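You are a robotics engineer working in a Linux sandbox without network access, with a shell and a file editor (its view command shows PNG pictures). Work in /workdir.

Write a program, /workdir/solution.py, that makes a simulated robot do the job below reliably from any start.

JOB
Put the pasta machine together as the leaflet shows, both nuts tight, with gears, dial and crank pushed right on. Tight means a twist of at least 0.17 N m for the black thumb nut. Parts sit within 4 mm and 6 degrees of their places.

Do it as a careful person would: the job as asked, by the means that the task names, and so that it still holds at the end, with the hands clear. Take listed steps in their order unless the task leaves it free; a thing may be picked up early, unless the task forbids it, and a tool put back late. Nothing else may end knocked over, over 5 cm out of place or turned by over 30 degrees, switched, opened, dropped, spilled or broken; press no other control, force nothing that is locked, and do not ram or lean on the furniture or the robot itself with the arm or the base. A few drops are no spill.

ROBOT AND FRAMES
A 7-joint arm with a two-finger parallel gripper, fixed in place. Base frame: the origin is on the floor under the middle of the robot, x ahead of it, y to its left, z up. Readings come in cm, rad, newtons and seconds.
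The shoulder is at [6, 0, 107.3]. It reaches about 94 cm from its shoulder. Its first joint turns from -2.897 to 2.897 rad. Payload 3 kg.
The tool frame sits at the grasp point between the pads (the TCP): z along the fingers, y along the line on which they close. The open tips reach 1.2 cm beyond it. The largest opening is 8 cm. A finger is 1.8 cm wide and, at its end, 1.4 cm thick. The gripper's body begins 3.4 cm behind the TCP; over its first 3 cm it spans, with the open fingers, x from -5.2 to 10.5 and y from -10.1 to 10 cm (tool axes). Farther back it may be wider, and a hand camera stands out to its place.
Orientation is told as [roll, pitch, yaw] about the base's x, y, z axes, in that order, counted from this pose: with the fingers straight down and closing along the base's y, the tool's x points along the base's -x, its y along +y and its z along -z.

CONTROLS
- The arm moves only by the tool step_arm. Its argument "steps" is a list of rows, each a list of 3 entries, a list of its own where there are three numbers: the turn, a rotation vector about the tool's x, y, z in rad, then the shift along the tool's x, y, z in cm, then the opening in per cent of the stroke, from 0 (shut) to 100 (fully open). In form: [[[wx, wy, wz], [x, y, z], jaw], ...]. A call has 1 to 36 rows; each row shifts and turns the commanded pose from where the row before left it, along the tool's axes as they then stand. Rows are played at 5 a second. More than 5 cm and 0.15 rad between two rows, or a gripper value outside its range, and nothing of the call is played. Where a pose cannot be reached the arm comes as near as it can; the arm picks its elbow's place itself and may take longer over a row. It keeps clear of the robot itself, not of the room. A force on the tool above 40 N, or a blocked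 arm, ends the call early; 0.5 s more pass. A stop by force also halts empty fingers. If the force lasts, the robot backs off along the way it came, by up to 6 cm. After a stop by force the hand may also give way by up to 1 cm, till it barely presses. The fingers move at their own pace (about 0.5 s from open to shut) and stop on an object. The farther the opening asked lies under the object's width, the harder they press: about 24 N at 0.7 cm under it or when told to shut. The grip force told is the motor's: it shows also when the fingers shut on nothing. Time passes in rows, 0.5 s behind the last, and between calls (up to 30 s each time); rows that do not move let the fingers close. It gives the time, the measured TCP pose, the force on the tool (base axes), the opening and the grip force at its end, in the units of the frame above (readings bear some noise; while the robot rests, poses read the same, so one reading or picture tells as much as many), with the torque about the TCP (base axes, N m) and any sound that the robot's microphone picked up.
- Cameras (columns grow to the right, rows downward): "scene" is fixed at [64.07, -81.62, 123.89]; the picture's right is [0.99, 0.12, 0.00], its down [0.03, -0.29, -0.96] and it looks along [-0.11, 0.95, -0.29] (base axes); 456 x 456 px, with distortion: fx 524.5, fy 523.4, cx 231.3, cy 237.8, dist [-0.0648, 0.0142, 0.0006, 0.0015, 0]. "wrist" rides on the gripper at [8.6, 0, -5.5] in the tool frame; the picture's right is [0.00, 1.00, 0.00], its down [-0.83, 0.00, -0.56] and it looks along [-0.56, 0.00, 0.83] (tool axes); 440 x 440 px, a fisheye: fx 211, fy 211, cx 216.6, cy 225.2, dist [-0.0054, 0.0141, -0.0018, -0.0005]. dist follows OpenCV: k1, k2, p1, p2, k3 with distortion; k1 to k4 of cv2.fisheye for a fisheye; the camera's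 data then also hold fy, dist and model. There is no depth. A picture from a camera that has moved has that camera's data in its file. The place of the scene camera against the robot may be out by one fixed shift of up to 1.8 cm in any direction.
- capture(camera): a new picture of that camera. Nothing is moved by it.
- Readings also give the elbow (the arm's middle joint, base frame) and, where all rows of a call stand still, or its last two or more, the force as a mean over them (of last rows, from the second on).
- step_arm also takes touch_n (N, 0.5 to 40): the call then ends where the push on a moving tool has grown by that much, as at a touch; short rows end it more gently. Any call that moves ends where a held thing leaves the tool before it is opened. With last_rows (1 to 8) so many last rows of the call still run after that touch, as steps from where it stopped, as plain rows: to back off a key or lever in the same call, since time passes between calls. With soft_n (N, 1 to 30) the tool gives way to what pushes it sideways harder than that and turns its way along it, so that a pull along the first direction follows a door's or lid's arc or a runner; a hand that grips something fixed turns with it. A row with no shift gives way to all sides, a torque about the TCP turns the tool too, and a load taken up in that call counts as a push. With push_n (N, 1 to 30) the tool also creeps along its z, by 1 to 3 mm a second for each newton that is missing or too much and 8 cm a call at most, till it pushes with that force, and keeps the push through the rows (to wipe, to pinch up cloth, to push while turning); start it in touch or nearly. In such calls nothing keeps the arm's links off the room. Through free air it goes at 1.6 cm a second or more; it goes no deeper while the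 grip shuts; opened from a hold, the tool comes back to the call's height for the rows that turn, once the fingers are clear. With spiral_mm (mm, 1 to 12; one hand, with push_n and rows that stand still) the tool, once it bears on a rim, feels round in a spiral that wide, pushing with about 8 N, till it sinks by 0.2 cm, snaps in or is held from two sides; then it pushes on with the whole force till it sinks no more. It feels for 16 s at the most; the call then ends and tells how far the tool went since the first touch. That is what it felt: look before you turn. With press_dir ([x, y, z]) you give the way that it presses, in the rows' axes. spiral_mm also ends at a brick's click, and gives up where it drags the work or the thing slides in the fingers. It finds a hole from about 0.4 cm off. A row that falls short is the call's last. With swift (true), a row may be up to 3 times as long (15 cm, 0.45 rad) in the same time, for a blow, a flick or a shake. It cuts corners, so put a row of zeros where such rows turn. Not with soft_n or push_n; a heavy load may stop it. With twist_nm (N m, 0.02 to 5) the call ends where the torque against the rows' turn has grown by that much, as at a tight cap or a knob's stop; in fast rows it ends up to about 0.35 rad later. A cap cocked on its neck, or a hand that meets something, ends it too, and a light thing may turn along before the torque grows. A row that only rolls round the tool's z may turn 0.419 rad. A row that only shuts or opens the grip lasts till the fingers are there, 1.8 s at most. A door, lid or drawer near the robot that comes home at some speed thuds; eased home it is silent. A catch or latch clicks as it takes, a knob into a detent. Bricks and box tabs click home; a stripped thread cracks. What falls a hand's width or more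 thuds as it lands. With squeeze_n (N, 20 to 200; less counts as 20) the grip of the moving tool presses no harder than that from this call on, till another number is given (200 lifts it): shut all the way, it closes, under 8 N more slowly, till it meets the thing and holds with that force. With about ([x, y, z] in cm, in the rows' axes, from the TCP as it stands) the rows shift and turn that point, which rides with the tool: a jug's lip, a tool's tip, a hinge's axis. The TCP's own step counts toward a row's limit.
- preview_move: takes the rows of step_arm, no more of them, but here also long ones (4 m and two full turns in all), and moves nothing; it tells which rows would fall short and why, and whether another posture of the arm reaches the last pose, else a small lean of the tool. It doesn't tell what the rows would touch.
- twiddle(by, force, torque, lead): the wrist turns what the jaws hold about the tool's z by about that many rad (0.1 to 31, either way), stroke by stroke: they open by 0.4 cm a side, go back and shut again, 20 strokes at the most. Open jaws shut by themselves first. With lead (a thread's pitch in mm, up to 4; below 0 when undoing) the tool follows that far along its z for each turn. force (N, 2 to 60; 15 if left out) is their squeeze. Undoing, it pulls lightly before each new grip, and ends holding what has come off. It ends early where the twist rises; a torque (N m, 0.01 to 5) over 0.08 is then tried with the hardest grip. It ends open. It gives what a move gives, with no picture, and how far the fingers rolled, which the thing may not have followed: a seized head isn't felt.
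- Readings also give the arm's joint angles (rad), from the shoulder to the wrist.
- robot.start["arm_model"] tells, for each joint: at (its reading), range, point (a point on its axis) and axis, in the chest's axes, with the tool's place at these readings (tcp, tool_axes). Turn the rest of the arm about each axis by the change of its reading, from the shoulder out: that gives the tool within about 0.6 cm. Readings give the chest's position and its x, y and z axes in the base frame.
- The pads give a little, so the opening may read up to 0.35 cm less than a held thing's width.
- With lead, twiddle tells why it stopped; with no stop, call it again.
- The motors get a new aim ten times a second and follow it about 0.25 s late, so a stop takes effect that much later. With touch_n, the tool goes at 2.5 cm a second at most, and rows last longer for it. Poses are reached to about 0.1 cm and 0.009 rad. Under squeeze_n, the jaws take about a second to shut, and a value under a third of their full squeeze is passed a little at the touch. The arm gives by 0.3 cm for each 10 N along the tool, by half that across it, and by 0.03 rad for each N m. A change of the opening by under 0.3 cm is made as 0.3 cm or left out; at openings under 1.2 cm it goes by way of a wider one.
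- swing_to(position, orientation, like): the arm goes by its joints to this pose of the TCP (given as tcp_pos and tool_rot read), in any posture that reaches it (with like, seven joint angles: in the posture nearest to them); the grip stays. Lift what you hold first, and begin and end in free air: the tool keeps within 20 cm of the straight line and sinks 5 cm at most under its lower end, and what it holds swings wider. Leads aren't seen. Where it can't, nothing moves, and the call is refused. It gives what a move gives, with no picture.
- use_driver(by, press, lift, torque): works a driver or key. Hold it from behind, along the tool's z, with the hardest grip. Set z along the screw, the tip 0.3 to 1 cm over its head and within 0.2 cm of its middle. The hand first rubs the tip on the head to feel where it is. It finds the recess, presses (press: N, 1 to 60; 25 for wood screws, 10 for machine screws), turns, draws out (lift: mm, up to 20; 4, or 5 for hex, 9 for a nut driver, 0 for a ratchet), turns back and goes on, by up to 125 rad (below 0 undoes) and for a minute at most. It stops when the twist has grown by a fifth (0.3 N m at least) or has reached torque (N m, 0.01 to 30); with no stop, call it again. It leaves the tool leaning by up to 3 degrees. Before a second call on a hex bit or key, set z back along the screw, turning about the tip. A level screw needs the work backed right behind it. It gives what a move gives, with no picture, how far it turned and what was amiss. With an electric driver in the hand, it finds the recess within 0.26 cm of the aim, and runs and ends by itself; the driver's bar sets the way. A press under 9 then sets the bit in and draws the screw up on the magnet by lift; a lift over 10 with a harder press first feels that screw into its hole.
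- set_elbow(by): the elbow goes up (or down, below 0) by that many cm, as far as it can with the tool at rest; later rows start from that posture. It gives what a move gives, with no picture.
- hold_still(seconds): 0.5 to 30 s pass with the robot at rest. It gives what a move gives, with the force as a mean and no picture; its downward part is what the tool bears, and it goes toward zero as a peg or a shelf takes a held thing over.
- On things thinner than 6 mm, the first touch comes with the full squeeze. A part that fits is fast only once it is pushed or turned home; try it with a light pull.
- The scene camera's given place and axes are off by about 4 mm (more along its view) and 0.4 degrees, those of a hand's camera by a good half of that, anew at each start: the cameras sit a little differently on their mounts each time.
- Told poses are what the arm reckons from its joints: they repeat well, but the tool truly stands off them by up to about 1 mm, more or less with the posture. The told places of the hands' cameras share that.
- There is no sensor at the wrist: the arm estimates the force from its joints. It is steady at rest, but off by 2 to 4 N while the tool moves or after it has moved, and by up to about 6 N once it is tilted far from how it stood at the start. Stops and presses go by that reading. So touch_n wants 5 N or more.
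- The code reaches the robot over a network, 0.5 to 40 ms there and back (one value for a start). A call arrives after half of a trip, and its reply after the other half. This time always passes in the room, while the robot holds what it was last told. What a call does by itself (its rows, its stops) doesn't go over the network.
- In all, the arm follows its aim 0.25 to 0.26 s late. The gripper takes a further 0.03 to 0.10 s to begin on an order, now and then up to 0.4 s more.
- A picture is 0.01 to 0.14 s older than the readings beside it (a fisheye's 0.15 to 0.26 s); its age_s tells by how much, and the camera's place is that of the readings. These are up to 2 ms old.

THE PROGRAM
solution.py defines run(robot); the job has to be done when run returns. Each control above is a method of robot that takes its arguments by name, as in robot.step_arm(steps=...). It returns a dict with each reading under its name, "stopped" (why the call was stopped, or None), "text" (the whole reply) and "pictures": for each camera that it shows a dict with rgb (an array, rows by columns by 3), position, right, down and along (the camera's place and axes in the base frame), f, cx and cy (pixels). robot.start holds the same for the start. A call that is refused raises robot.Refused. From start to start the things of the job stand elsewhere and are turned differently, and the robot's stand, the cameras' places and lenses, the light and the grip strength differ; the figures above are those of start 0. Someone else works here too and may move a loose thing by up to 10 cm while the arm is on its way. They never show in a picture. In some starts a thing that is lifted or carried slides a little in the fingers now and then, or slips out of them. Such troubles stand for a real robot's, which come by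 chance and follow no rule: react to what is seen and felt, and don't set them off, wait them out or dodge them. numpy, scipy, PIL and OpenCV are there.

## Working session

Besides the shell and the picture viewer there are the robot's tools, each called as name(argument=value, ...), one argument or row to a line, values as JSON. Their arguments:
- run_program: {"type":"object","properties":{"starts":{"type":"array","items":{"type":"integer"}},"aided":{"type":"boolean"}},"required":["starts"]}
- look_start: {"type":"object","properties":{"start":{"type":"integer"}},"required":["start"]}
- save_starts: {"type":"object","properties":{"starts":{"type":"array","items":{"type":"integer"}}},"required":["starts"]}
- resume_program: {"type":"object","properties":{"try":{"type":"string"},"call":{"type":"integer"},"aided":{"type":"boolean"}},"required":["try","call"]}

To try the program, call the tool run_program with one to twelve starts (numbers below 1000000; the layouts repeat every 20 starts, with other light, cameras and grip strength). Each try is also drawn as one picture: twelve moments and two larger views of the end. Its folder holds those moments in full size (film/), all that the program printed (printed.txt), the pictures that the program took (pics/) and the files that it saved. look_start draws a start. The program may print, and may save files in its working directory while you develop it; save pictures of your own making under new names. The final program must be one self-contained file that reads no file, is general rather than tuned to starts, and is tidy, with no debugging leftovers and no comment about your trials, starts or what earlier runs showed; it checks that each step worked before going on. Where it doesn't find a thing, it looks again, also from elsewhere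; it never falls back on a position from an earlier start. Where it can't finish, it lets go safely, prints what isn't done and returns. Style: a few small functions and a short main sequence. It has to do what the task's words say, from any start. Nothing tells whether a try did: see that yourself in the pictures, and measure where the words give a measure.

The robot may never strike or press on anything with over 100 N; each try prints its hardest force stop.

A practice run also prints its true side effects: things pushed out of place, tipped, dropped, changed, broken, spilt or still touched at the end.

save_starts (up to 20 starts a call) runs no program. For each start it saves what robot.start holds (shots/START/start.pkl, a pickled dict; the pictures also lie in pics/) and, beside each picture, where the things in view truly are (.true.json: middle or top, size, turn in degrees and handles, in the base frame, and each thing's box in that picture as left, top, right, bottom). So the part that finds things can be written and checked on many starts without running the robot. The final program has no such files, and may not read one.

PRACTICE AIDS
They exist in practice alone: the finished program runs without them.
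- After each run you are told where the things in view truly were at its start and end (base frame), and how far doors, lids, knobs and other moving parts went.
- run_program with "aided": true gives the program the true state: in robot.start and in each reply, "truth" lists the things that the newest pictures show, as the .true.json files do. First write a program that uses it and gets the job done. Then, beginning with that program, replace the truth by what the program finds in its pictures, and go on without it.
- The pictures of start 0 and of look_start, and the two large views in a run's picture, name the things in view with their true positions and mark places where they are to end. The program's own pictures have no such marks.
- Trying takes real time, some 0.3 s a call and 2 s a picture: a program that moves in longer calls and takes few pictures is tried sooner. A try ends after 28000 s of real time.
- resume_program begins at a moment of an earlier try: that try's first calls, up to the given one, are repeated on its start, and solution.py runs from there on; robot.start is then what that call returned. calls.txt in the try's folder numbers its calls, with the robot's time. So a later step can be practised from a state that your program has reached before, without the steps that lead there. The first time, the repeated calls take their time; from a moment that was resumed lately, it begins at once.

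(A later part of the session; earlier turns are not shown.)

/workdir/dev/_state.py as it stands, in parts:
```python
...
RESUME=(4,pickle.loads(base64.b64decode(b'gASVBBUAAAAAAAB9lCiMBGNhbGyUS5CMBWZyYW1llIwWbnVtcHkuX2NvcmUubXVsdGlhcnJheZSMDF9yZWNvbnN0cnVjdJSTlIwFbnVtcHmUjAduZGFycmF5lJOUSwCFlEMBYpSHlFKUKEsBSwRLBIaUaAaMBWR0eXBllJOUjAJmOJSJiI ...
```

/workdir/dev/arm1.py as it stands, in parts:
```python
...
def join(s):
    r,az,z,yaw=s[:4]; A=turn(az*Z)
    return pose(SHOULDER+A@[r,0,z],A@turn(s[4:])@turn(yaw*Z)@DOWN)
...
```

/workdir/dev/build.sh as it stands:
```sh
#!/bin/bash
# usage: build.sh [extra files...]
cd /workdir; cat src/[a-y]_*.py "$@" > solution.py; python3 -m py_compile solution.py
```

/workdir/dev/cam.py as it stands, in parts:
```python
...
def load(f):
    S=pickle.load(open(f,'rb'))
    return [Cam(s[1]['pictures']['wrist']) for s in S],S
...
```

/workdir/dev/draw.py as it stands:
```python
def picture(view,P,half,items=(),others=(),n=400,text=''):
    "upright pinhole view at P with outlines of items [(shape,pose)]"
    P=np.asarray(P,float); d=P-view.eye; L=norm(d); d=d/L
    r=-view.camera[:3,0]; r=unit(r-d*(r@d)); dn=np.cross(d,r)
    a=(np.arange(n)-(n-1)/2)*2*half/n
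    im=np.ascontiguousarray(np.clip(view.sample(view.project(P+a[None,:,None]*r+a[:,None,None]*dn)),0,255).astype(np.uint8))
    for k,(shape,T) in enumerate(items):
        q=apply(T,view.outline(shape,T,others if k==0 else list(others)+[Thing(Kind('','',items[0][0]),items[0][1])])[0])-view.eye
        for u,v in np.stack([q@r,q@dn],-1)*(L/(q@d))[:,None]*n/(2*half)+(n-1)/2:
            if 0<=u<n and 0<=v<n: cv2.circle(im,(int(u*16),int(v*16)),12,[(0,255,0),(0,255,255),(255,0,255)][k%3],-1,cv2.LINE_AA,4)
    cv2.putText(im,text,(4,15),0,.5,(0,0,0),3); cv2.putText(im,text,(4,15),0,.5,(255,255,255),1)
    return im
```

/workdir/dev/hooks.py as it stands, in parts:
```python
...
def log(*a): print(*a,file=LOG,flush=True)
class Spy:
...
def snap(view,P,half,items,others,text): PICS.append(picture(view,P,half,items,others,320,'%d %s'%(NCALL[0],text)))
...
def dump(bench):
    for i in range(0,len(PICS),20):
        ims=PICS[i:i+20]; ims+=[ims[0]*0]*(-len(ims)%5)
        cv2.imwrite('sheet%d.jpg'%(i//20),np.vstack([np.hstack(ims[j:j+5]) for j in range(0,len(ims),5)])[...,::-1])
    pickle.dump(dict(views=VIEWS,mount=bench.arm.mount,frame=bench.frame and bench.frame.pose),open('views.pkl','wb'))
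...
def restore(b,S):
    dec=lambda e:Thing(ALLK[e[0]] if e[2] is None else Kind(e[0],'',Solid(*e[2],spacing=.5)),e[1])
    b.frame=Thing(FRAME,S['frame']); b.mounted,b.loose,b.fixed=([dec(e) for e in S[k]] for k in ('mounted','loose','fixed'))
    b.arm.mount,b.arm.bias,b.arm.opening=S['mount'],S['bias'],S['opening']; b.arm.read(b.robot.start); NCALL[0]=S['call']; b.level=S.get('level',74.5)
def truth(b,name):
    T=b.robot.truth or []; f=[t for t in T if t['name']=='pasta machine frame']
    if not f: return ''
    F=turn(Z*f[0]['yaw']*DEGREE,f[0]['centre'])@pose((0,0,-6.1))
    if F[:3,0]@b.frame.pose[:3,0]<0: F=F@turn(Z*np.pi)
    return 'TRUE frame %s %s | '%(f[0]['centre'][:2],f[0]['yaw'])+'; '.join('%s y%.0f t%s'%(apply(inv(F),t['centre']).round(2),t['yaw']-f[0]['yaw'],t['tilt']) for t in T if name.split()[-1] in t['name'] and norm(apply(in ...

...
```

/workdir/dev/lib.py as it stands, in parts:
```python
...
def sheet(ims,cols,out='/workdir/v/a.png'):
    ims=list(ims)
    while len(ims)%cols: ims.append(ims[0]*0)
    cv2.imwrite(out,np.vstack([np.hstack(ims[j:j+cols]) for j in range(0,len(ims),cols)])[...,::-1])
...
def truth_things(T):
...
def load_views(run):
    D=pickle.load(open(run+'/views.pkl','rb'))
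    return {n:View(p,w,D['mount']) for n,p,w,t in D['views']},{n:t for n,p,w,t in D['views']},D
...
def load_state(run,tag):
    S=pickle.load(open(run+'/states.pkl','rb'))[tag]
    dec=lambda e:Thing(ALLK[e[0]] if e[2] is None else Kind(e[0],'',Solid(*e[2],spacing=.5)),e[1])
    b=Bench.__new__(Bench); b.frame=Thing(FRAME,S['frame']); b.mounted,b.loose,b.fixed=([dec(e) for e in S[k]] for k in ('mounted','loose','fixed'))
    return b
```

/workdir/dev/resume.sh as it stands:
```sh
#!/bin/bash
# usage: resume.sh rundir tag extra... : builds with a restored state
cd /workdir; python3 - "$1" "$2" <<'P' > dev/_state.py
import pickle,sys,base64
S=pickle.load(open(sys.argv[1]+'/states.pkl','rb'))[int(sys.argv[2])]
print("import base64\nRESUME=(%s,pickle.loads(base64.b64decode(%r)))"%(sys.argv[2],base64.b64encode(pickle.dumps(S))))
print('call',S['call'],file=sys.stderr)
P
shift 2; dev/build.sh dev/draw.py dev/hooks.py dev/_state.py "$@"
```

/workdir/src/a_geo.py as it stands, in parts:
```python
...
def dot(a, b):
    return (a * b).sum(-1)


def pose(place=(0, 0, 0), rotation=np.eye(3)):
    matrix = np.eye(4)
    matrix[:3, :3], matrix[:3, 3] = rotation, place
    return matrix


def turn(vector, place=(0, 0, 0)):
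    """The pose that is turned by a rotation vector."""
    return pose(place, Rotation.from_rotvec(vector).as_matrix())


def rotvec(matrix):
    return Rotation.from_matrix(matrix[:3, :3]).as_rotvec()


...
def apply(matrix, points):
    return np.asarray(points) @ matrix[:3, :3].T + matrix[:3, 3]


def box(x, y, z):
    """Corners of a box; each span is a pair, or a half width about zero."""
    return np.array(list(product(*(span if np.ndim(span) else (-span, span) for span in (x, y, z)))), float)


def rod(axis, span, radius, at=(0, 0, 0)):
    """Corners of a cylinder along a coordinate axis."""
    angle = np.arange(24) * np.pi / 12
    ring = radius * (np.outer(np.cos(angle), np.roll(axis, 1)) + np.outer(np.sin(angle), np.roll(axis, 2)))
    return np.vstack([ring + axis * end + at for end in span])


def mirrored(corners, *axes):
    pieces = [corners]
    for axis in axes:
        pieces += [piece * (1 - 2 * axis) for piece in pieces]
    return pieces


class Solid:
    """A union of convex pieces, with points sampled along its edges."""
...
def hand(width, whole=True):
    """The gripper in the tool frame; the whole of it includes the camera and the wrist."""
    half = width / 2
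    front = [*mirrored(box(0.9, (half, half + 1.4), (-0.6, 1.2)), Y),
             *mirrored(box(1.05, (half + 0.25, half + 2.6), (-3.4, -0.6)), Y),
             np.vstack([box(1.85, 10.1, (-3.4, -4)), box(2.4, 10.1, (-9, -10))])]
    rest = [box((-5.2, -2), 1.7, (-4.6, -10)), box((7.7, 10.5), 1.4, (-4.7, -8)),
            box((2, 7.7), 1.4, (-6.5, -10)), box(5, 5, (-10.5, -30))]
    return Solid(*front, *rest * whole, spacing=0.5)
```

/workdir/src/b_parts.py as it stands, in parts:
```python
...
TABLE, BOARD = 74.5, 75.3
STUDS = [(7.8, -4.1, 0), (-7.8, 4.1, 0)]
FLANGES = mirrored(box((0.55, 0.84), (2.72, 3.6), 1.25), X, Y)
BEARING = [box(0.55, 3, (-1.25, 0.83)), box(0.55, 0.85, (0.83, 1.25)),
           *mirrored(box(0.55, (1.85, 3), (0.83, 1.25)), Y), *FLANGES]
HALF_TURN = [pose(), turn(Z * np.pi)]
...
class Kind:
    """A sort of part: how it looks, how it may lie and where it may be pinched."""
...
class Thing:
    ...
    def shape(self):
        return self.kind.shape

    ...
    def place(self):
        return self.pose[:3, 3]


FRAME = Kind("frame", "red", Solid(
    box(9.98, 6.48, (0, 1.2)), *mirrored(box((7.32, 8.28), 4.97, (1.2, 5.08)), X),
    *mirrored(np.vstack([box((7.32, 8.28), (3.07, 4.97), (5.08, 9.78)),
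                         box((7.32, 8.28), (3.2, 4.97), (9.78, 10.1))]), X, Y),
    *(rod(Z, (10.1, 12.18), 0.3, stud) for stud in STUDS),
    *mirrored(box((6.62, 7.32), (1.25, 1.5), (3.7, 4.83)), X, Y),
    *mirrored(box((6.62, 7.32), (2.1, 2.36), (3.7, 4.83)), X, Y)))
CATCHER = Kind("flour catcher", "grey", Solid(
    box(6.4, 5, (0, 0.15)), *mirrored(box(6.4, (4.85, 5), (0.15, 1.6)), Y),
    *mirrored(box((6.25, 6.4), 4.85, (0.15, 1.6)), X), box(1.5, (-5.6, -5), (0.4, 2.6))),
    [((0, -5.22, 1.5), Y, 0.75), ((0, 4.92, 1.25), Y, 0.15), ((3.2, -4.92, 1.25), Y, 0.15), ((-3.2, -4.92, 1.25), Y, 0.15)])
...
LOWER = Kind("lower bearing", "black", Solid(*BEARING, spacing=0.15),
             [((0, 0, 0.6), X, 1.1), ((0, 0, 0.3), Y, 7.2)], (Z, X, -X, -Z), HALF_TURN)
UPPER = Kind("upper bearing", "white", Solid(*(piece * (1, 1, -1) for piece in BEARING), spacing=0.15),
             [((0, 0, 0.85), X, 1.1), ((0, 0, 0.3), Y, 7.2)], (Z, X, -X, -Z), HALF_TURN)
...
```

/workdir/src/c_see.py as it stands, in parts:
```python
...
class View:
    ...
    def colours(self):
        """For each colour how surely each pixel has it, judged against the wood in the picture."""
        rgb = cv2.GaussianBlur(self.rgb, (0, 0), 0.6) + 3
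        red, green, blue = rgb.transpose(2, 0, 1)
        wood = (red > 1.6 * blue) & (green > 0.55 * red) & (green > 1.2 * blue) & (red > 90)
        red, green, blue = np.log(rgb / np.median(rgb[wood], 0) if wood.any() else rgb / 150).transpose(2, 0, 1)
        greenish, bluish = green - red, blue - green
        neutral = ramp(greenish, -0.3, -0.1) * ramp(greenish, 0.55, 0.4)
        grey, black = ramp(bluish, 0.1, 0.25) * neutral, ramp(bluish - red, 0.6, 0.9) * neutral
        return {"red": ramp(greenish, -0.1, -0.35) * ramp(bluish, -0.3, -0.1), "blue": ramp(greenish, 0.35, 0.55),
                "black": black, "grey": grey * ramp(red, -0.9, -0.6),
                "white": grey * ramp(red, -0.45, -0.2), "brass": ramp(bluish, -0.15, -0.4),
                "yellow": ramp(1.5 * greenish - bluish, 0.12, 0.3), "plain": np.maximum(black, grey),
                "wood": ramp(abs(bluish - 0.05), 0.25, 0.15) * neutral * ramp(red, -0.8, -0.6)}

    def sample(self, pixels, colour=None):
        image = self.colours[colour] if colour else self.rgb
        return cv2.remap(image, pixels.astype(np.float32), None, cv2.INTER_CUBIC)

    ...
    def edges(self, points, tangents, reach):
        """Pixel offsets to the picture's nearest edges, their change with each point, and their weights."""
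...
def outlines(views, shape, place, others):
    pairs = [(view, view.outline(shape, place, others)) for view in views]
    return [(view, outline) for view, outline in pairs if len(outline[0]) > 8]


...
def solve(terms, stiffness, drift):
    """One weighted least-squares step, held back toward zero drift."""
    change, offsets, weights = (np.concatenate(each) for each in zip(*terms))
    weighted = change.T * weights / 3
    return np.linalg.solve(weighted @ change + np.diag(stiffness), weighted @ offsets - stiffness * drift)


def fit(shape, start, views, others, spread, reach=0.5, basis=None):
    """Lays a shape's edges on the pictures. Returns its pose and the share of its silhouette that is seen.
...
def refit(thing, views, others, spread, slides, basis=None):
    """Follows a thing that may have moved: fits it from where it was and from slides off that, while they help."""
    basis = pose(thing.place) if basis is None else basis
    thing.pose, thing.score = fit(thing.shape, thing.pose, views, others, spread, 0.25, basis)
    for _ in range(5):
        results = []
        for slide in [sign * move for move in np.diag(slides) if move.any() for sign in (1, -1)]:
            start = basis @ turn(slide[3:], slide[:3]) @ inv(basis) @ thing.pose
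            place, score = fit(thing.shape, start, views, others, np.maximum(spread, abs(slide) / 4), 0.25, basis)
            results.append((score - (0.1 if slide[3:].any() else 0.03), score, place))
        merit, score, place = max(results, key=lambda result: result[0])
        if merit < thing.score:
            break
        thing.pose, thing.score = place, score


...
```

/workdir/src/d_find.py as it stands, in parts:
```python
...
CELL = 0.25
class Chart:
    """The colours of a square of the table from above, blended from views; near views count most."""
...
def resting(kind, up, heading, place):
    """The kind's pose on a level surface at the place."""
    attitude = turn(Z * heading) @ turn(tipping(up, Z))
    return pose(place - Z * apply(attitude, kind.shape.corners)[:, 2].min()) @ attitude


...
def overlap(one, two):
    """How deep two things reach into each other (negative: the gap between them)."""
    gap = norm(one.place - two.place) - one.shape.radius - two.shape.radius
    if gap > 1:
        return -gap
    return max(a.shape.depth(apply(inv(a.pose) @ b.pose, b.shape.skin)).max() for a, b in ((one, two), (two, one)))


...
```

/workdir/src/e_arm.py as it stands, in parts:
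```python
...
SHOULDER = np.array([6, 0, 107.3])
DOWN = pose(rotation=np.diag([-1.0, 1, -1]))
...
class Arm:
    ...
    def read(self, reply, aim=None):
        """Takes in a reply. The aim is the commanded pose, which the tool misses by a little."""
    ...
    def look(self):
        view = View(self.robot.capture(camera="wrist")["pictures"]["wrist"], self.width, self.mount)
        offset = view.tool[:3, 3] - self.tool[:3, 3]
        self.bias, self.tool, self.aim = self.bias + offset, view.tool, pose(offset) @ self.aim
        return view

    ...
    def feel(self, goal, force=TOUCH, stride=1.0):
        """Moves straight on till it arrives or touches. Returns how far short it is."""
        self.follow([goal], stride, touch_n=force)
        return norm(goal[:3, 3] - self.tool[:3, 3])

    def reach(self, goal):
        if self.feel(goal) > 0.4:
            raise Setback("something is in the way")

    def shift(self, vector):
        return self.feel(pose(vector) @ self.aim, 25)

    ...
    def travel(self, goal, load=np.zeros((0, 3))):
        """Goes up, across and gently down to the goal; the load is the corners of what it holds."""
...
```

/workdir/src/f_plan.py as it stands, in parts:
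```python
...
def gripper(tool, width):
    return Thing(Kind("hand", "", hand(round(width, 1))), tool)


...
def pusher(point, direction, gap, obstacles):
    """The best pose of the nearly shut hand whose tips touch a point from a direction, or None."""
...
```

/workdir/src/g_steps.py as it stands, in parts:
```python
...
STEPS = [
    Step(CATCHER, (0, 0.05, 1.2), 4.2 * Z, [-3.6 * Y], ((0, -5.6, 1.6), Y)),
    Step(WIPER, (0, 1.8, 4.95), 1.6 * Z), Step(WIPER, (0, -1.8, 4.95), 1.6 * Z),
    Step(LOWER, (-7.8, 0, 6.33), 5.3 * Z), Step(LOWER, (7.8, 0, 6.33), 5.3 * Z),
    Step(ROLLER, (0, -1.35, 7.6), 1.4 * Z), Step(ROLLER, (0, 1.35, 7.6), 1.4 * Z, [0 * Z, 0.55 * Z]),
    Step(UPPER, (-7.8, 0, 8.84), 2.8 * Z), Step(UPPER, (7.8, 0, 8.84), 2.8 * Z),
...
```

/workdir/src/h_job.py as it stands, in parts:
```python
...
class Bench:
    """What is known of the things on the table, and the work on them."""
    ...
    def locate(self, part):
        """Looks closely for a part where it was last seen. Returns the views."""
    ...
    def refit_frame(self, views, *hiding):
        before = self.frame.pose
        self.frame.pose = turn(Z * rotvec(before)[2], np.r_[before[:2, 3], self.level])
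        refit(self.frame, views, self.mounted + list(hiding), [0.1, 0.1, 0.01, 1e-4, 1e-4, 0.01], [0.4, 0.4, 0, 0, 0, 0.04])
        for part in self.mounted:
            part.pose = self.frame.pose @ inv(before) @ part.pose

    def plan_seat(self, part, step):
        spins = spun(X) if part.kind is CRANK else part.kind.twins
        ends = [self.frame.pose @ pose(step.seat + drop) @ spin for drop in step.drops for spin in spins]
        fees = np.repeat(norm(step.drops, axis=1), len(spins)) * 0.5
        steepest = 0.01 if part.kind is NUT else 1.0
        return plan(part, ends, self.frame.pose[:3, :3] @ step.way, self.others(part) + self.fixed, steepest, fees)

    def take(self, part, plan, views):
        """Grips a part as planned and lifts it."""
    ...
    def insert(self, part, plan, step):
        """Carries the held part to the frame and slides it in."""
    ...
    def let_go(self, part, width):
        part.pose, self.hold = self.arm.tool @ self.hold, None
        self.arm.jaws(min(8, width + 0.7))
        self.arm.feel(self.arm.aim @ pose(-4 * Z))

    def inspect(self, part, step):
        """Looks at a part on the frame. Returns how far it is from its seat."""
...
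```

View /workdir/start0/pics/000_wrist.png

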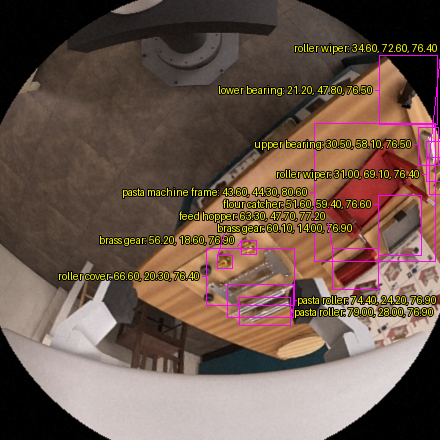

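```bash
cd /workdir; cat >> dev/lib.py <<'E'
from scipy.spatial import cKDTree
def dimfit(build,params,groups,free=None,iters=8,spread=(.3,.3,.3,.01,.01,.03),prior=.15,reach0=3):
    "groups: [views,pose,others]; refines params (dict) and poses"
    names=list(free or params); P=dict(params); spread=np.array(spread)
    starts=[g[1].copy() for g in groups]
    for it in range(iters):
        S=build(**P); tree=cKDTree(np.hstack([S.edges[0],abs(S.edges[1])*3,(S.edges[2]+S.edges[3])*.3])); D=[]
        for n in names:
            S2=build(**{**P,n:P[n]+.004}); t2=cKDTree(np.hstack([S2.edges[0],abs(S2.edges[1])*3,(S2.edges[2]+S2.edges[3])*.3]))
            d=S2.edges[0][t2.query(tree.data)[1]]-S.edges[0]; d-=S.edges[1]*dot(d,S.edges[1])[:,None]; d[norm(d,axis=1)>.012]=0; D.append(d/.004)
        D=np.array(D); pt=cKDTree(S.edges[0]); N=len(names)+6*len(groups); H=np.zeros((N,N)); g=np.zeros(N); k=len(names); W=[]
        for gi,(views,T,others) in enumerate(groups):
            idx=np.r_[0:k,k+6*gi:k+6*gi+6]
            for v,o in outlines(views,S,T,others):
                pts=apply(T,o[0]); off,sl,w=v.edges(pts,o[1]@T[:3,:3].T,max(1.5,reach0*(1-it/(iters-2)))); sl_l=sl@T[:3,:3]
                J=np.hstack([(D[:,pt.query(o[0])[1]]*sl_l).sum(-1).T,sl_l,np.cross(o[0],sl_l)])
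                H[np.ix_(idx,idx)]+=J.T*w@J/3; g[idx]+=J.T*w@off/3; W.append(w.mean())
            M=inv(starts[gi])@T; H[idx[k:],idx[k:]]+=spread**-2; g[idx[k:]]-=np.r_[M[:3,3],rotvec(M)]/spread**2
        H[range(k),range(k)]+=prior**-2; g[:k]-=np.array([P[n]-params[n] for n in names])/prior**2
        x=np.linalg.solve(H,g)
        for n,d in zip(names,x): P[n]+=d
        for gi,G in enumerate(groups): s=x[k+6*gi:k+6*gi+6]; G[1]=G[1]@turn(s[3:],s[:3])
    sd=np.sqrt(np.diag(inv(H)))
    print(' '.join('%s=%.3f(%.3f)'%(n,P[n],s) for n,s in zip(names,sd)),'w %.3f'%np.mean(W)); return P
def allstates(run): return pickle.load(open(run+'/states.pkl','rb'))
E
cat > dev/u2.py <<'E'
exec(open('/workdir/dev/lib.py').read())
def frame(bx=9.98,by=6.48,bz=1.2,x0=7.32,x1=8.28,y0=3.07,y1=4.97,wz=5.08,cz=9.78,pz=10.1,cy=3.2,sz=12.18,sr=.3,ry0=5.22,ry1=5.67,rz=1.6,rx=6.47,lz=1.4,k0=6.62,kz0=3.7,kz1=4.83,sy=4.1):
    return Solid(box(bx,by,(0,bz)),*mirrored(box((x0,x1),y1,(bz,wz)),X),*mirrored(np.vstack([box((x0,x1),(y0,y1),(wz,cz)),box((x0,x1),(cy,y1),(cz,pz))]),X,Y),
      *(rod(Z,(pz,sz-.2),sr,s) for s in [(7.8,-sy,0),(-7.8,sy,0)]),*mirrored(box((k0,x0),(1.25,1.5),(kz0,kz1)),X,Y),*mirrored(box((k0,x0),(2.1,2.36),(kz0,kz1)),X,Y),box(rx,(ry0,ry1),(bz,rz)))
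import inspect
def defaults(f): return {k:v.default for k,v in inspect.signature(f).parameters.items()}
groups=[]
for run in ('runs/018_start22','runs/018_start24','runs/012_start23'):
    V,T,D=load_views(run); S=allstates(run); b=load_state(run,0)
    groups.append([[V[n] for n in V if 3<=n<=13]+[V[n] for n in V if n in(21,23)],b.frame.pose,[]])
run='runs/018_start22'; V,T,D=load_views(run); S=allstates(run)
for i in (1,2,3,4,5):
    b=load_state(run,i+1); ns=[n for n in V if S[i]['call']<n<S[i+1]['call']][-2:]
    groups.append([[V[n] for n in ns],b.frame.pose,b.mounted])
P=dimfit(frame,defaults(frame),groups)
for g in groups: print(g[1][:3,3],np.degrees(rotvec(g[1])))
v=groups[0][0]; F=groups[0][1]
sheet([picture(v[i],apply(F,(0,0,4)),12,[(frame(**P),F)],n=600) for i in (2,3)],2)
E
OMP_NUM_THREADS=1 python3 dev/u2.py
```

```text
bx=9.956(0.009) by=6.437(0.005) bz=1.082(0.029) x0=7.324(0.004) x1=8.276(0.005) y0=3.062(0.005) y1=4.974(0.005) wz=4.895(0.031) cz=9.647(0.068) pz=9.906(0.029) cy=3.200(0.012) sz=12.029(0.031) sr=0.303(0.005) ry0=5.128(0.012) ry1=5.497(0.015) rz=1.728(0.034) rx=6.483(0.033) lz=1.400(0.150) k0=6.641(0.009) kz0=3.544(0.047) kz1=4.671(0.032) sy=4.097(0.008) w 0.504
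[36.989 32.383 74.608] [  0.027  -0.025 -21.033]
[47.398 33.698 74.53 ] [  0.121  -0.032 -44.074]
[51.733 31.728 74.689] [  0.103   0.037 -44.607]
[37.187 32.938 74.631] [ -0.071   0.159 -21.039]
[37.22  32.961 74.662] [  0.1     0.088 -21.012]
[37.228 32.881 74.602] [  0.001   0.014 -20.838]
[37.177 32.861 74.657] [ -0.072   0.107 -20.825]
[37.197 32.866 74.582] [ -0.027  -0.067 -20.922]
```

View /workdir/v/a.png

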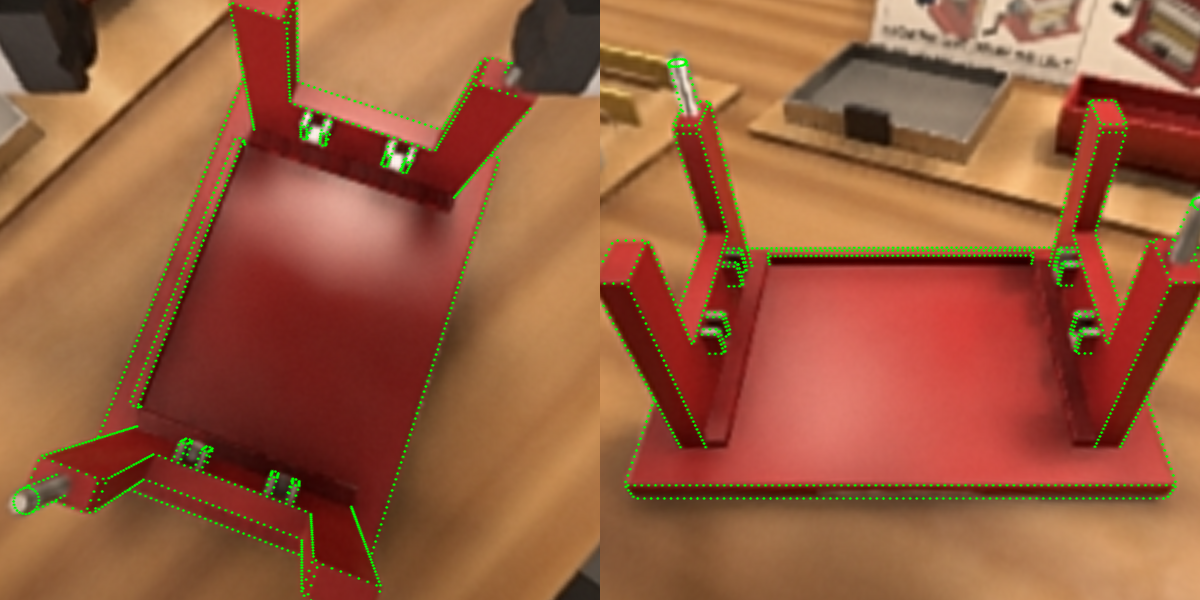

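```bash
cd /workdir; python3 - <<'E'
p='src/b_parts.py'; s=open(p).read()
a=s.index('FRAME = Kind('); b=s.index('CATCHER = Kind')
s=s[:a]+'''FRAME = Kind("frame", "red", Solid(
    box(9.96, 6.44, (0.11, 1.2)), *mirrored(box((7.32, 8.28), 4.97, (1.2, 5)), X),
    *mirrored(np.vstack([box((7.32, 8.28), (3.06, 4.97), (5, 9.75)), box((7.32, 8.28), (3.2, 4.97), (9.75, 10.01))]), X, Y),
    *(rod(Z, (10.01, 11.95), 0.3, stud) for stud in STUDS),
    *mirrored(box((6.64, 7.32), (1.25, 1.5), (3.65, 4.78)), X, Y),
    *mirrored(box((6.64, 7.32), (2.1, 2.36), (3.65, 4.78)), X, Y)))
'''+s[b:]
open(p,'w').write(s)
E
cat > dev/u3.py <<'E'
exec(open('/workdir/dev/lib.py').read())
import inspect
def defaults(f): return {k:v.default for k,v in inspect.signature(f).parameters.items()}
def catcher(x=6.4,y=5.,t=.15,h=1.6,z0=0.,f=.15,hx=1.5,hy=5.6,h0=.4,h1=2.6):
    return Solid(box(x,y,(z0,f)),*mirrored(box(x,(y-t,y),(f,h)),Y),*mirrored(box((x-t,x),y-t,(f,h)),X),box(hx,(-hy,-y),(h0,h1)))
groups=[]; G2=[]
for run in ('runs/018_start22','runs/018_start24','runs/012_start23'):
    V,T,D=load_views(run); S=allstates(run); b=load_state(run,0); ns=[n for n in V if S[0]['call']<n][:3]
    c=[t for t in truth_things(T[ns[0]]) if t.kind is CATCHER][0]
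    P,_=fit(c.shape,c.pose,[V[n] for n in ns],[],[.3,.3,.01,.001,.001,.02]); groups.append([[V[n] for n in ns],P,[]])
run='runs/018_start22'; V,T,D=load_views(run); S=allstates(run); b=load_state(run,2)
ns=[n for n in V if S[0]['call']<n<S[2]['call']]; print(ns); ns=[n for n in ns if 60<n<70 or n>78]
b.frame.pose,_=fit(FRAME.shape,b.frame.pose,[V[n] for n in ns],b.mounted,[.2,.2,.2,1e-4,1e-4,.02]); print(b.frame.place)
groups.append([[V[n] for n in ns],b.frame.pose@pose((0,-.1,1.2)),[b.frame]])
P=dimfit(catcher,defaults(catcher),groups,spread=(.3,.3,.02,.002,.002,.03))
for g in groups: print(g[1][:3,3],np.degrees(rotvec(g[1])))
print((inv(b.frame.pose)@groups[-1][1])[:3,3])
F=b.frame.pose
ims=[picture(groups[0][0][i],groups[0][1][:3,3],8.5,[(catcher(**P),groups[0][1])],n=500) for i in (0,)]+[picture(V[ns[2]],apply(F,(4,4.5,1.5)),3,[],n=500),picture(V[ns[0]],apply(F,(-5,4.5,1.5)),3,[],n=500)]
sheet(ims,3)
def bearing(x=.55,y=3.,z=1.25,n=.83,n0=.85,n1=1.85,fx0=.55,fx=.84,fy0=2.72,fy=3.6,s=1):
    return Solid(*[p*(1,1,s) for p in [box(x,y,(-z,n)),box(x,n0,(n,z)),*mirrored(box(x,(n1,y),(n,z)),Y),*mirrored(box((x,fx),(fy0,fy),z),X,Y)]],spacing=.15)
for sgn,idx in ((1,(3,4)),(-1,(7,8))):
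    groups=[]
    for i in idx:
        ns=[n for n in V if S[i]['call']<n][:3]; k=LOWER if sgn>0 else UPPER; b=load_state(run,i); p=[t for t in b.loose if t.kind is k][0]
        Q=resting(k,Z,rotvec(p.pose)[2],np.r_[p.place[:2],75.3]); Q,_=fit(k.shape,Q,[V[n] for n in ns],[],[.3,.3,.01,.001,.001,.05]); groups.append([[V[n] for n in ns],Q,[]])
    d=defaults(bearing); d['s']=sgn; dimfit(bearing,d,groups,free=[k for k in d if k not in('s','fx0')],spread=(.3,.3,.1,.002,.002,.03)); print([g[1][2,3] for g in groups])
E
OMP_NUM_THREADS=1 python3 dev/u3.py
```

```text
[34, 36, 39, 46, 48, 54, 56, 63, 65, 68, 70, 73, 80, 82, 88, 90]
[37.202 32.935 74.525]
x=6.372(0.006) y=4.942(0.008) t=0.109(0.008) h=1.531(0.017) z0=-0.007(0.066) f=0.150(0.150) hx=1.427(0.018) hy=5.577(0.014) h0=0.423(0.073) h1=2.557(0.034) w 0.394
[44.758 52.466 75.29 ] [ -0.03   -0.031 -44.87 ]
[51.886 52.512 75.303] [  0.017  -0.017 -45.276]
[58.845 52.586 75.301] [  0.026  -0.002 -44.449]
[37.206 32.805 75.716] [ -0.002   0.015 -21.035]
[ 0.051 -0.12   1.191]
x=0.544(0.007) y=2.975(0.020) z=1.225(0.020) n=0.804(0.067) n0=0.776(0.026) n1=1.909(0.026) fx=0.814(0.008) fy0=2.722(0.025) fy=3.558(0.016) w 0.555
[np.float64(76.61094856893381), np.float64(76.64672441843274)]
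x=0.548(0.006) y=2.991(0.019) z=1.217(0.026) n=0.788(0.087) n0=0.863(0.072) n1=1.841(0.075) fx=0.826(0.009) fy0=2.715(0.024) fy=3.574(0.018) w 0.617
[np.float64(76.64683581930825), np.float64(76.63731157741995)]
```

View /workdir/v/a.png

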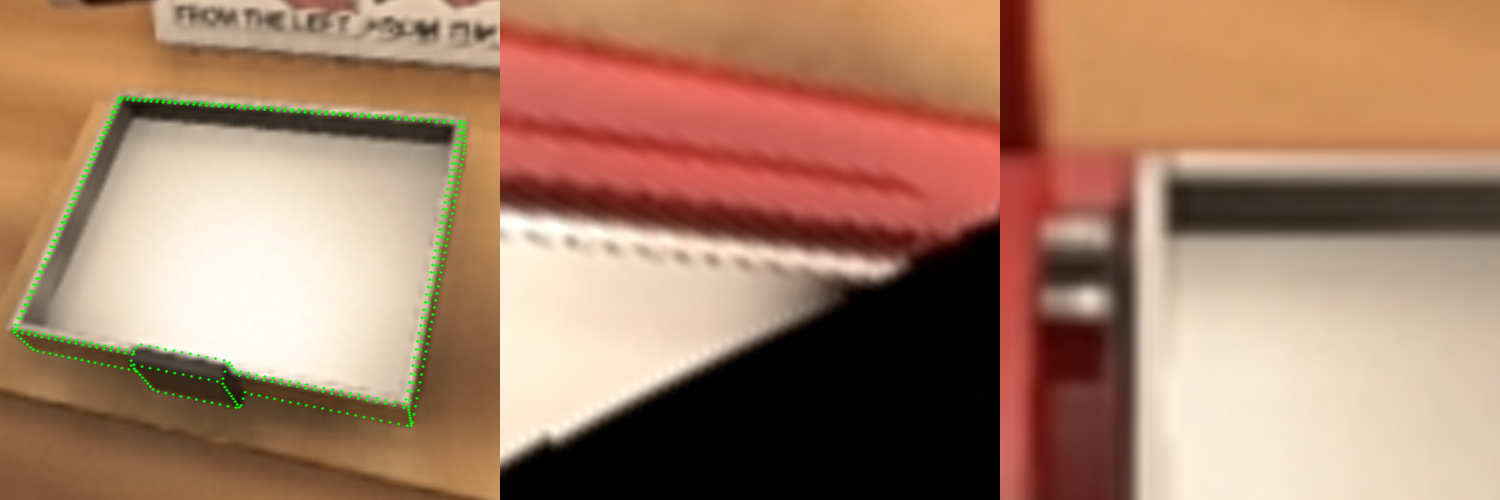

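```bash
cd /workdir; cat > dev/u1.py <<'E'
exec(open('/workdir/dev/lib.py').read())
for run in ('runs/018_start22','runs/018_start24'):
    V,T,D=load_views(run); b=load_state(run,0); F=b.frame.pose; st=STEPS[0]
    point,direction=apply(F,np.add(st.seat,st.shove[0])),F[:3,:3]@st.shove[1]
    L=inv(F)@pusher(point,direction,0,[b.frame]+b.fixed); print(L.round(2)[:3], overlap(gripper(F@L,0),b.frame))
b=load_state(run,1); vs=[V[64],V[66]]; print(b.frame.place,rotvec(b.frame.pose))
F=turn(Z*rotvec(b.frame.pose)[2],np.r_[b.frame.place[:2],74.42])
for dy in (0,.2,.4,.6,.8):
  for others in (b.mounted,[]):
    P,s=fit(FRAME.shape,F@pose((0,dy,0)),vs,others,[.1,.1,.01,1e-4,1e-4,.01],.25); print(dy,(inv(F)@P)[:3,3],round(s,2),end=' | ')
  print()
E
OMP_NUM_THREADS=1 python3 dev/u1.py; ls runs/018_start24/film runs/012_start23/film
```

```text
[[-1.   -0.   -0.    0.  ]
 [-0.    1.   -0.   -6.95]
 [ 0.   -0.   -1.    3.6 ]] -0.5740108825262356
[[ 1.    0.   -0.    0.  ]
 [ 0.   -1.   -0.   -6.95]
 [-0.    0.   -1.    3.6 ]] -0.5653810619207942
[47.42  33.709 74.358] [ 0.     0.    -0.767]
0 [ 0.002  0.048 -0.002] 0.43 | 0 [ 0.002  0.044 -0.002] 0.43 | 
0.2 [-0.005  0.264 -0.001] 0.5 | 0.2 [-0.005  0.264 -0.001] 0.5 | 
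0.4 [-0.02   0.53  -0.004] 0.65 | 0.4 [-0.02   0.53  -0.004] 0.65 | 
0.6 [-0.006  0.592 -0.003] 0.75 | 0.6 [-0.006  0.592 -0.003] 0.75 | 
0.8 [-0.001  0.648 -0.001] 0.63 | 0.8 [-0.001  0.648 -0.001] 0.63 | 
runs/012_start23/film:
00_0s.png
01_16s.png
02_24s.png
03_39s.png
04_51s.png
05_92s.png
06_99s.png
07_111s.png
08_127s.png
09_147s.png
10_155s.png
11_166s.png

runs/018_start24/film:
00_0s.png
01_28s.png
02_42s.png
03_58s.png
04_105s.png
05_121s.png
06_152s.png
07_172s.png
08_208s.png
09_251s.png
10_283s.png
11_317s.png
```

```bash
cd /workdir; python3 - <<'E'
p='src/c_see.py'; s=open(p).read()
s=s.replace('''    basis = pose(thing.place) if basis is None else basis
    thing.pose, thing.score = fit(thing.shape, thing.pose, views, others, spread, 0.25, basis)''','''    basis = thing.pose if basis is None else basis
    thing.pose, thing.score = fit(thing.shape, thing.pose, views, others, spread, 0.3, basis)''')
s=s.replace("np.maximum(spread, abs(slide) / 4), 0.25, basis)","np.maximum(spread, abs(slide) / 2), 0.4, basis)")
open(p,'w').write(s)
p='src/b_parts.py'; s=open(p).read()
s=s.replace("box(6.4, 5, (0, 0.15)), *mirrored(box(6.4, (4.85, 5), (0.15, 1.6)), Y),","box(6.38, 4.96, (0, 0.15)), *mirrored(box(6.38, (4.83, 4.96), (0.15, 1.55)), Y),")
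s=s.replace("*mirrored(box((6.25, 6.4), 4.85, (0.15, 1.6)), X), box(1.5, (-5.6, -5), (0.4, 2.6))),","*mirrored(box((6.25, 6.38), 4.83, (0.15, 1.55)), X), box(1.45, (-5.58, -4.96), (0.4, 2.57))),")
s=s.replace("box((0.55, 0.84), (2.72, 3.6), 1.25)","box((0.55, 0.82), (2.72, 3.57), 1.23)")
s=s.replace("[box(0.55, 3, (-1.25, 0.83)), box(0.55, 0.85, (0.83, 1.25)),","[box(0.55, 2.98, (-1.23, 0.78)), box(0.55, 0.83, (0.78, 1.23)),").replace("box(0.55, (1.85, 3), (0.83, 1.25))","box(0.55, (1.87, 2.98), (0.78, 1.23))")
s=s.replace("rod(Z, (10.01, 11.95), 0.3, stud)","rod(Z, (10.01, 12.05), 0.3, stud)")
open(p,'w').write(s)
p='src/g_steps.py'; s=open(p).read()
s=s.replace("6.33)","6.25)").replace("7.6)","7.42)").replace("8.84)","8.75)").replace("10.4)","10.31)").replace("11.5)","11.41)").replace("11.94)","11.85)").replace("4.95)","4.9)").replace("(0, 0.05, 1.2)","(0, 0, 1.2)")
open(p,'w').write(s)
E
cat > dev/x3.py <<'E'
def run(robot):
    b=Bench(Spy(robot)); restore(b,RESUME[1]); step=STEPS[0]; arm=b.arm; b.level+=.07
    try:
        part=[p for p in b.loose if p.kind is step.kind][0]; views=b.locate(part); pl=b.plan_seat(part,step); b.take(part,pl,views); b.insert(part,pl,step); b.let_go(part,pl.grip.width); b.inspect(part,step)
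        F=b.frame.pose; y=(inv(F)@part.pose)[1,3]; arm.opening=0
        def meas(tag):
            v=arm.look(); b.refit_frame([v],part); refit(part,[v],b.others(part),[.1,.2,.01,1e-3,1e-3,.02],[0,.4,0,0,0,0]); G=b.frame.pose
            log('EXP',tag,'pan',(inv(G)@part.pose)[:3,3],'tcp in pan',(inv(part.pose)@arm.tool)[:3,3],'frame',(inv(F)@G)[:3,3],'sc %.2f %.2f'%(part.score,b.frame.score),truth(b,'catcher'))
            snap(v,apply(part.pose,(0,-5.6,2.2)),3.5,[],[],tag)
        part.pose=F@pose((0,y,1.2))
        arm.travel(F@pose((0,y-5.6-3,3.8+1.2-.4))@DOWN)
        for depth in (.4,.9,1.4,1.9,2.4):
            z=3.8+1.2-depth; y=(inv(F)@part.pose)[1,3]
            arm.reach(F@pose((0,y-5.6-3,z))@DOWN); arm.feel(F@pose((0,y-5.6-1.2,z))@DOWN,8,.3); part.pose=part.pose@pose(.3*Y); meas('d%.1f'%depth)
            arm.reach(F@pose((0,y-5.6-3,z))@DOWN)
        y=(inv(F)@part.pose)[1,3]; R=turn(X*.35)@turn(Z*np.pi/2)@DOWN; tip=apply(R,(0,0,1.2))
        def at(y): return F@pose(np.array([0,y-5.6-.85,2.4])-tip)@R
        arm.reach(pose(3*Z)@at(y-2)); arm.reach(at(y-2))
        for yy in (-1,-.3,0,.3,.6):
            y0=(inv(F)@part.pose)[1,3]
            if yy<y0-.1: continue
            arm.feel(at(yy),12,.2); part.pose=F@pose((0,yy,1.2)); meas('x%.1f'%yy)
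        arm.shift(-2*F[:3,1]); b.inspect(part,step)
    except Exception: log(traceback.format_exc()[-600:]); print(traceback.format_exc()[-100:])
    dump(b)
E
dev/resume.sh runs/018_start22 0 dev/x3.py
```

```text
call 32
```

resume_program(
  try="runs/018_start22",
  call=32,
  aided=true,
)

```text
start 22: the program ran to its end; ended at 190 s after 48 calls; force stops 0; side effects: none; picture: runs/019_start22/film.png
truly, at the start (base frame, cm): pasta machine frame middle [37.0, 32.5, 80.6], turned -21.0 degrees; lower bearing middle [18.3, 54.2, 76.5], turned -176.0 degrees; upper bearing middle [13.1, 71.2, 76.5], turned 134.0 degrees; roller wiper middle [22.6, 61.5, 76.4], turned -45.0 degrees; pasta roller middle [69.7, 13.5, 76.9], turned -146.0 degrees; brass gear middle [51.0, 10.5, 76.9], turned 119.0 degrees; lower bearing middle [10.5, 44.5, 76.5], turned -96.0 degrees; upper bearing middle [22.3, 50.6, 76.5], turned -45.0 degrees; roller wiper middle [26.2, 65.1, 76.4], turned -45.0 degrees; pasta roller middle [74.8, 16.6, 76.9], turned -146.0 degrees; brass gear middle [54.1, 5.4, 76.9], turned 119.0 degrees; thickness dial middle [5.4, 51.9, 77.2], turned 133.0 degrees; pasta crank middle [10.6, 60.0, 76.9], turned -135.0 degrees; roller cover middle [61.4, 10.7, 76.4], turned -58.0 degrees; feed hopper middle [56.2, 40.7, 77.2], turned -45.0 degrees; flour catcher middle [44.5, 52.3, 76.6], turned -45.0 degrees
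truly, at the end (base frame, cm): pasta machine frame middle [36.6, 32.4, 80.6], turned -22.0 degrees; lower bearing middle [18.3, 54.2, 76.5], turned -176.0 degrees; upper bearing middle [13.1, 71.2, 76.5], turned 134.0 degrees; roller wiper middle [22.6, 61.5, 76.4], turned -45.0 degrees; pasta roller middle [69.7, 13.5, 76.9], turned -146.0 degrees; brass gear middle [51.0, 10.5, 76.9], turned 119.0 degrees; lower bearing middle [10.5, 44.5, 76.5], turned -96.0 degrees; upper bearing middle [22.3, 50.6, 76.5], turned -45.0 degrees; roller wiper middle [26.2, 65.1, 76.4], turned -45.0 degrees; pasta roller middle [74.8, 16.6, 76.9], turned -146.0 degrees; brass gear middle [54.1, 5.4, 76.9], turned 119.0 degrees; thickness dial middle [5.4, 51.9, 77.2], turned 133.0 degrees; pasta crank middle [10.6, 60.0, 76.9], turned -135.0 degrees; roller cover middle [61.4, 10.7, 76.4], turned -58.0 degrees; feed hopper middle [56.2, 40.7, 77.2], turned -45.0 degrees; flour catcher middle [35.8, 30.4, 77.0], turned -22.0 degrees
, in reach
    raise Setback("something is in the way")
<run_path>.Setback: something is in the way
```

```bash
cd /workdir; grep -E "EXP|INSP|Error|Setb|heard|stopped" runs/019_start22/log.txt | tr -s ' ' | cut -c1-230; python3 -c "
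import cv2
im=cv2.imread('runs/019_start22/sheet0.jpg'); cv2.imwrite('v/a.png',im[320:960])"
```

```text
 50 t130 16 8 [33.99 24.18 77.76] F [-0.7 -0.4 0. ] w 0.88 27.8 stopped in row 15: the force on the tool changed by as much as was ask
 51 t139 3 spiral [33.89 24.15 77.25] F [-2.1 -0.4 0.1] w 0.88 29.1 stopped in row 3: it sank and bears again, or is held from two sides; 
 INSPECT flour catcher off [ 0.06 -3.61 0.17] [1.4 0. 0.5] sc 0.79 0.85 [36.96 32.4 74.5 ] TRUE frame [37.0, 32.5] -21.0 | [ 0.02 -3.96 2.5 ] y0 t0
EXP d0.4 pan [ 0.03 -3.56 1.2 ] tcp in pan [-0.07 -6.92 3.45] frame [0.03 0.04 0. ] sc 0.73 0.68 TRUE frame [37.0, 32.5] -21.0 | [ 0.08 -3.83 2.5 ] y0 t0
EXP d0.9 pan [ 0.05 -3.3 1.21] tcp in pan [-0.11 -7.04 2.86] frame [0.05 0.08 0. ] sc 0.71 0.63 TRUE frame [37.0, 32.5] -21.0 | [ 0.04 -3.73 2.5 ] y0 t0
EXP d1.4 pan [ 0.08 -2.99 1.21] tcp in pan [-0.18 -7.12 2.41] frame [0.05 0.07 0. ] sc 0.62 0.61 TRUE frame [37.0, 32.5] -21.0 | [ 0.03 -3.42 2.5 ] y0 t0
EXP d1.9 pan [ 0.01 -3.08 1.21] tcp in pan [-0.2 -7.17 1.94] frame [ 0.06 0.53 -0. ] sc 0.60 0.66 TRUE frame [37.0, 32.5] -21.0 | [-0.06 -2.91 2.5 ] y1 t0
EXP d2.4 pan [ 0.04 -2.37 1.22] tcp in pan [-0.14 -7.47 1.35] frame [0.04 0.55 0. ] sc 0.57 0.65 TRUE frame [37.0, 32.5] -21.0 | [-0.03 -2.15 2.5 ] y0 t0
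 80 t190 14 8 [33.31 22.25 78.72] F [-0.5 -1.1 1.3] w 0.0 18.8 stopped in row 7: the force on the tool changed by as much as was aske
 raise Setback("something is in the way")
<run_path>.Setback: something is in the way
```

View /workdir/v/a.png

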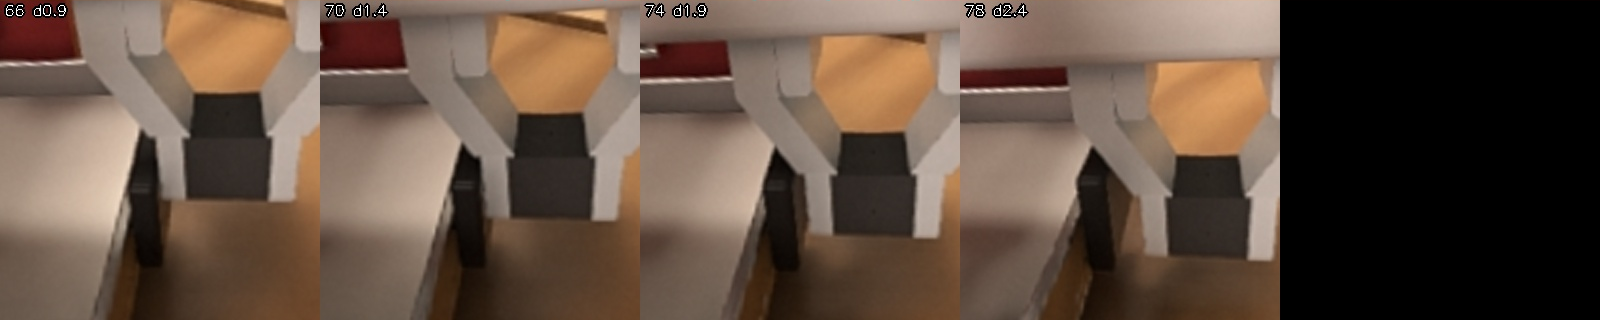

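```bash
cd /workdir; python3 - <<'E'
p='src/a_geo.py'; s=open(p).read()
a=s.index("    front = ["); b=s.index("    rest = [")
s=s[:a]+'''    pad = np.vstack([box(0.9, (half, half + 1.35), [1.2]), box(0.9, (half, half + 1.6), [-0.6])])
    knuckle = np.vstack([box(1.05, (half + 0.25, half + 1.65), [-0.6]), box(1.05, (half + 0.25, half + 2.8), (-2.2, -3.4))])
    front = [*mirrored(pad, Y), *mirrored(knuckle, Y), np.vstack([box(1.85, 10.1, (-3.4, -4)), box(2.4, 10.1, (-9, -10))])]
'''+s[b:]
open(p,'w').write(s)
p='src/c_see.py'; s=open(p).read()
s=s.replace("(0.1 if slide[3:].any() else 0.03)","(0.12 if slide[3:].any() else 0.07)")
open(p,'w').write(s)
p='src/d_find.py'; s=open(p).read()
s+='''def find_spots(chart, things):
    """Bare, level places on the table between the things, at an easy reach; the best first."""
    disc = cv2.getStructuringElement(cv2.MORPH_ELLIPSE, (33, 33))
    light = cv2.GaussianBlur(np.log(chart["light"] + 10), (0, 0), 1)
    roughness = cv2.dilate(np.hypot(*np.gradient(light)), disc)
    bare = cv2.erode(cv2.GaussianBlur(chart["wood"], (0, 0), 2), disc)
    hull = ConvexHull(np.vstack([apply(thing.pose, thing.shape.corners) for thing in things])[:, :2])
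    outside = (chart.grid[..., :2] @ hull.equations[:, :2].T + hull.equations[:, 2]).max(-1)
    cost = 15 * roughness - bare + abs(norm(chart.grid[..., :2] - SHOULDER[:2], axis=-1) - 48) / 40 + 9 * (outside > 0)
    spots = []
    for _ in range(5):
        spots.append(chart.grid[np.unravel_index(cost.argmin(), cost.shape)] * (1, 1, 0) + BOARD * Z)
        cost[norm(chart.grid - spots[-1], axis=-1) < 7] = np.inf
    return spots


'''
open(p,'w').write(s)
p='src/c_see.py'; s=open(p).read()
s=s.replace('''"plain": np.maximum(black, grey),''','''"plain": np.maximum(black, grey), "light": rgb.mean(-1),''')
open(p,'w').write(s)
E
cat dev/t4.py; cat > dev/u1.py <<'E'
exec(open('/workdir/dev/lib.py').read())
ims=[]
for run in ('runs/018_start22','runs/018_start24','runs/012_start23'):
    V,T,D=load_views(run); b=load_state(run,0); c=allstates(run)[0]['call']
    ch=Chart([V[n] for n in V if n<c][-10:],b.frame.place,60,BOARD)
    im=np.ascontiguousarray(np.clip(sum(w[...,None]*v.sample(p) for v,p,w in zip(ch.views,ch.pixels,ch.weights)),0,255).astype(np.uint8))
    for i,s in enumerate(find_spots(ch,b.others())):
        u=tuple(((s-ch.grid[0,0])[:2]/CELL).astype(int).tolist()); cv2.circle(im,u,16,(0,255,0),1); cv2.putText(im,str(i),u,0,.4,(0,0,255))
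    ims.append(im[::-1])
sheet(ims,3)
E
OMP_NUM_THREADS=1 python3 dev/u1.py
```

```text
from lib import *
cal=pickle.load(open('cal9.pkl','rb'))
for st in map(int,sys.argv[1:]):
    S=pickle.load(open(f'../runs/009_start{st}/shots.pkl','rb'))
    V=[View(s[1]['pictures']['wrist'],8,cal[st][0]) for s in S[:-1] if s[0]!='cal']
    TT=truth_things(S[-1][1]['truth']); t0=time.time()
    f=search(FRAME,Chart([View(S[-1][1]['pictures']['wrist'],8,MOUNT)],S[-1][1]['tcp_pos'],55),[],cal[st][1][:3,0])
    print(st,'frame',[(round(float(s),2),(t.place-cal[st][1][:3,3]).round(1)) for s,t in [(t.score,t) for t in f]],'%.0fs'%(time.time()-t0))
    known=[Thing(FRAME,cal[st][1])]; out=[]; ch=Chart(V,known[0].place,58)
    L=find_leaflet(ch,known[0]); known+=L; print('  leaflet',[(apply(inv(known[0].pose),l.place).round(1),l.shape.corners[:,0].max().round(1),np.degrees(rotvec(inv(known[0].pose)@l.pose)[2]).round()) for l in L])
    for k,n in STOCK.items():
        r=[(t.score,t) for t in search(k,ch,known,known[0].pose[:3,0],n)]
        for i,(s,t) in enumerate(r):
            c=[x for x in TT if x.kind is k]
            if c:
                x=min(c,key=lambda x:norm(x.place-t.place)); e='e%.1f y%.0f'%(norm(x.place-t.place),np.degrees(np.arctan2(*(inv(x.pose)@t.pose)[[1,0],0])))
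            else: e='z%.1f'%t.place[2]
            out.append('%s%s %.2f %s t%.0f'%('(' if i>=n else '',k.name[:5],s,e,np.degrees(np.arccos(t.pose[2,2].clip(-1,1)))))
        if len(r)<n: out.append('MISSING '+k.name)
        known+=[t for s,t in r[:n]]
    print('  ',' | '.join(out),'%.0fs'%(time.time()-t0))
```

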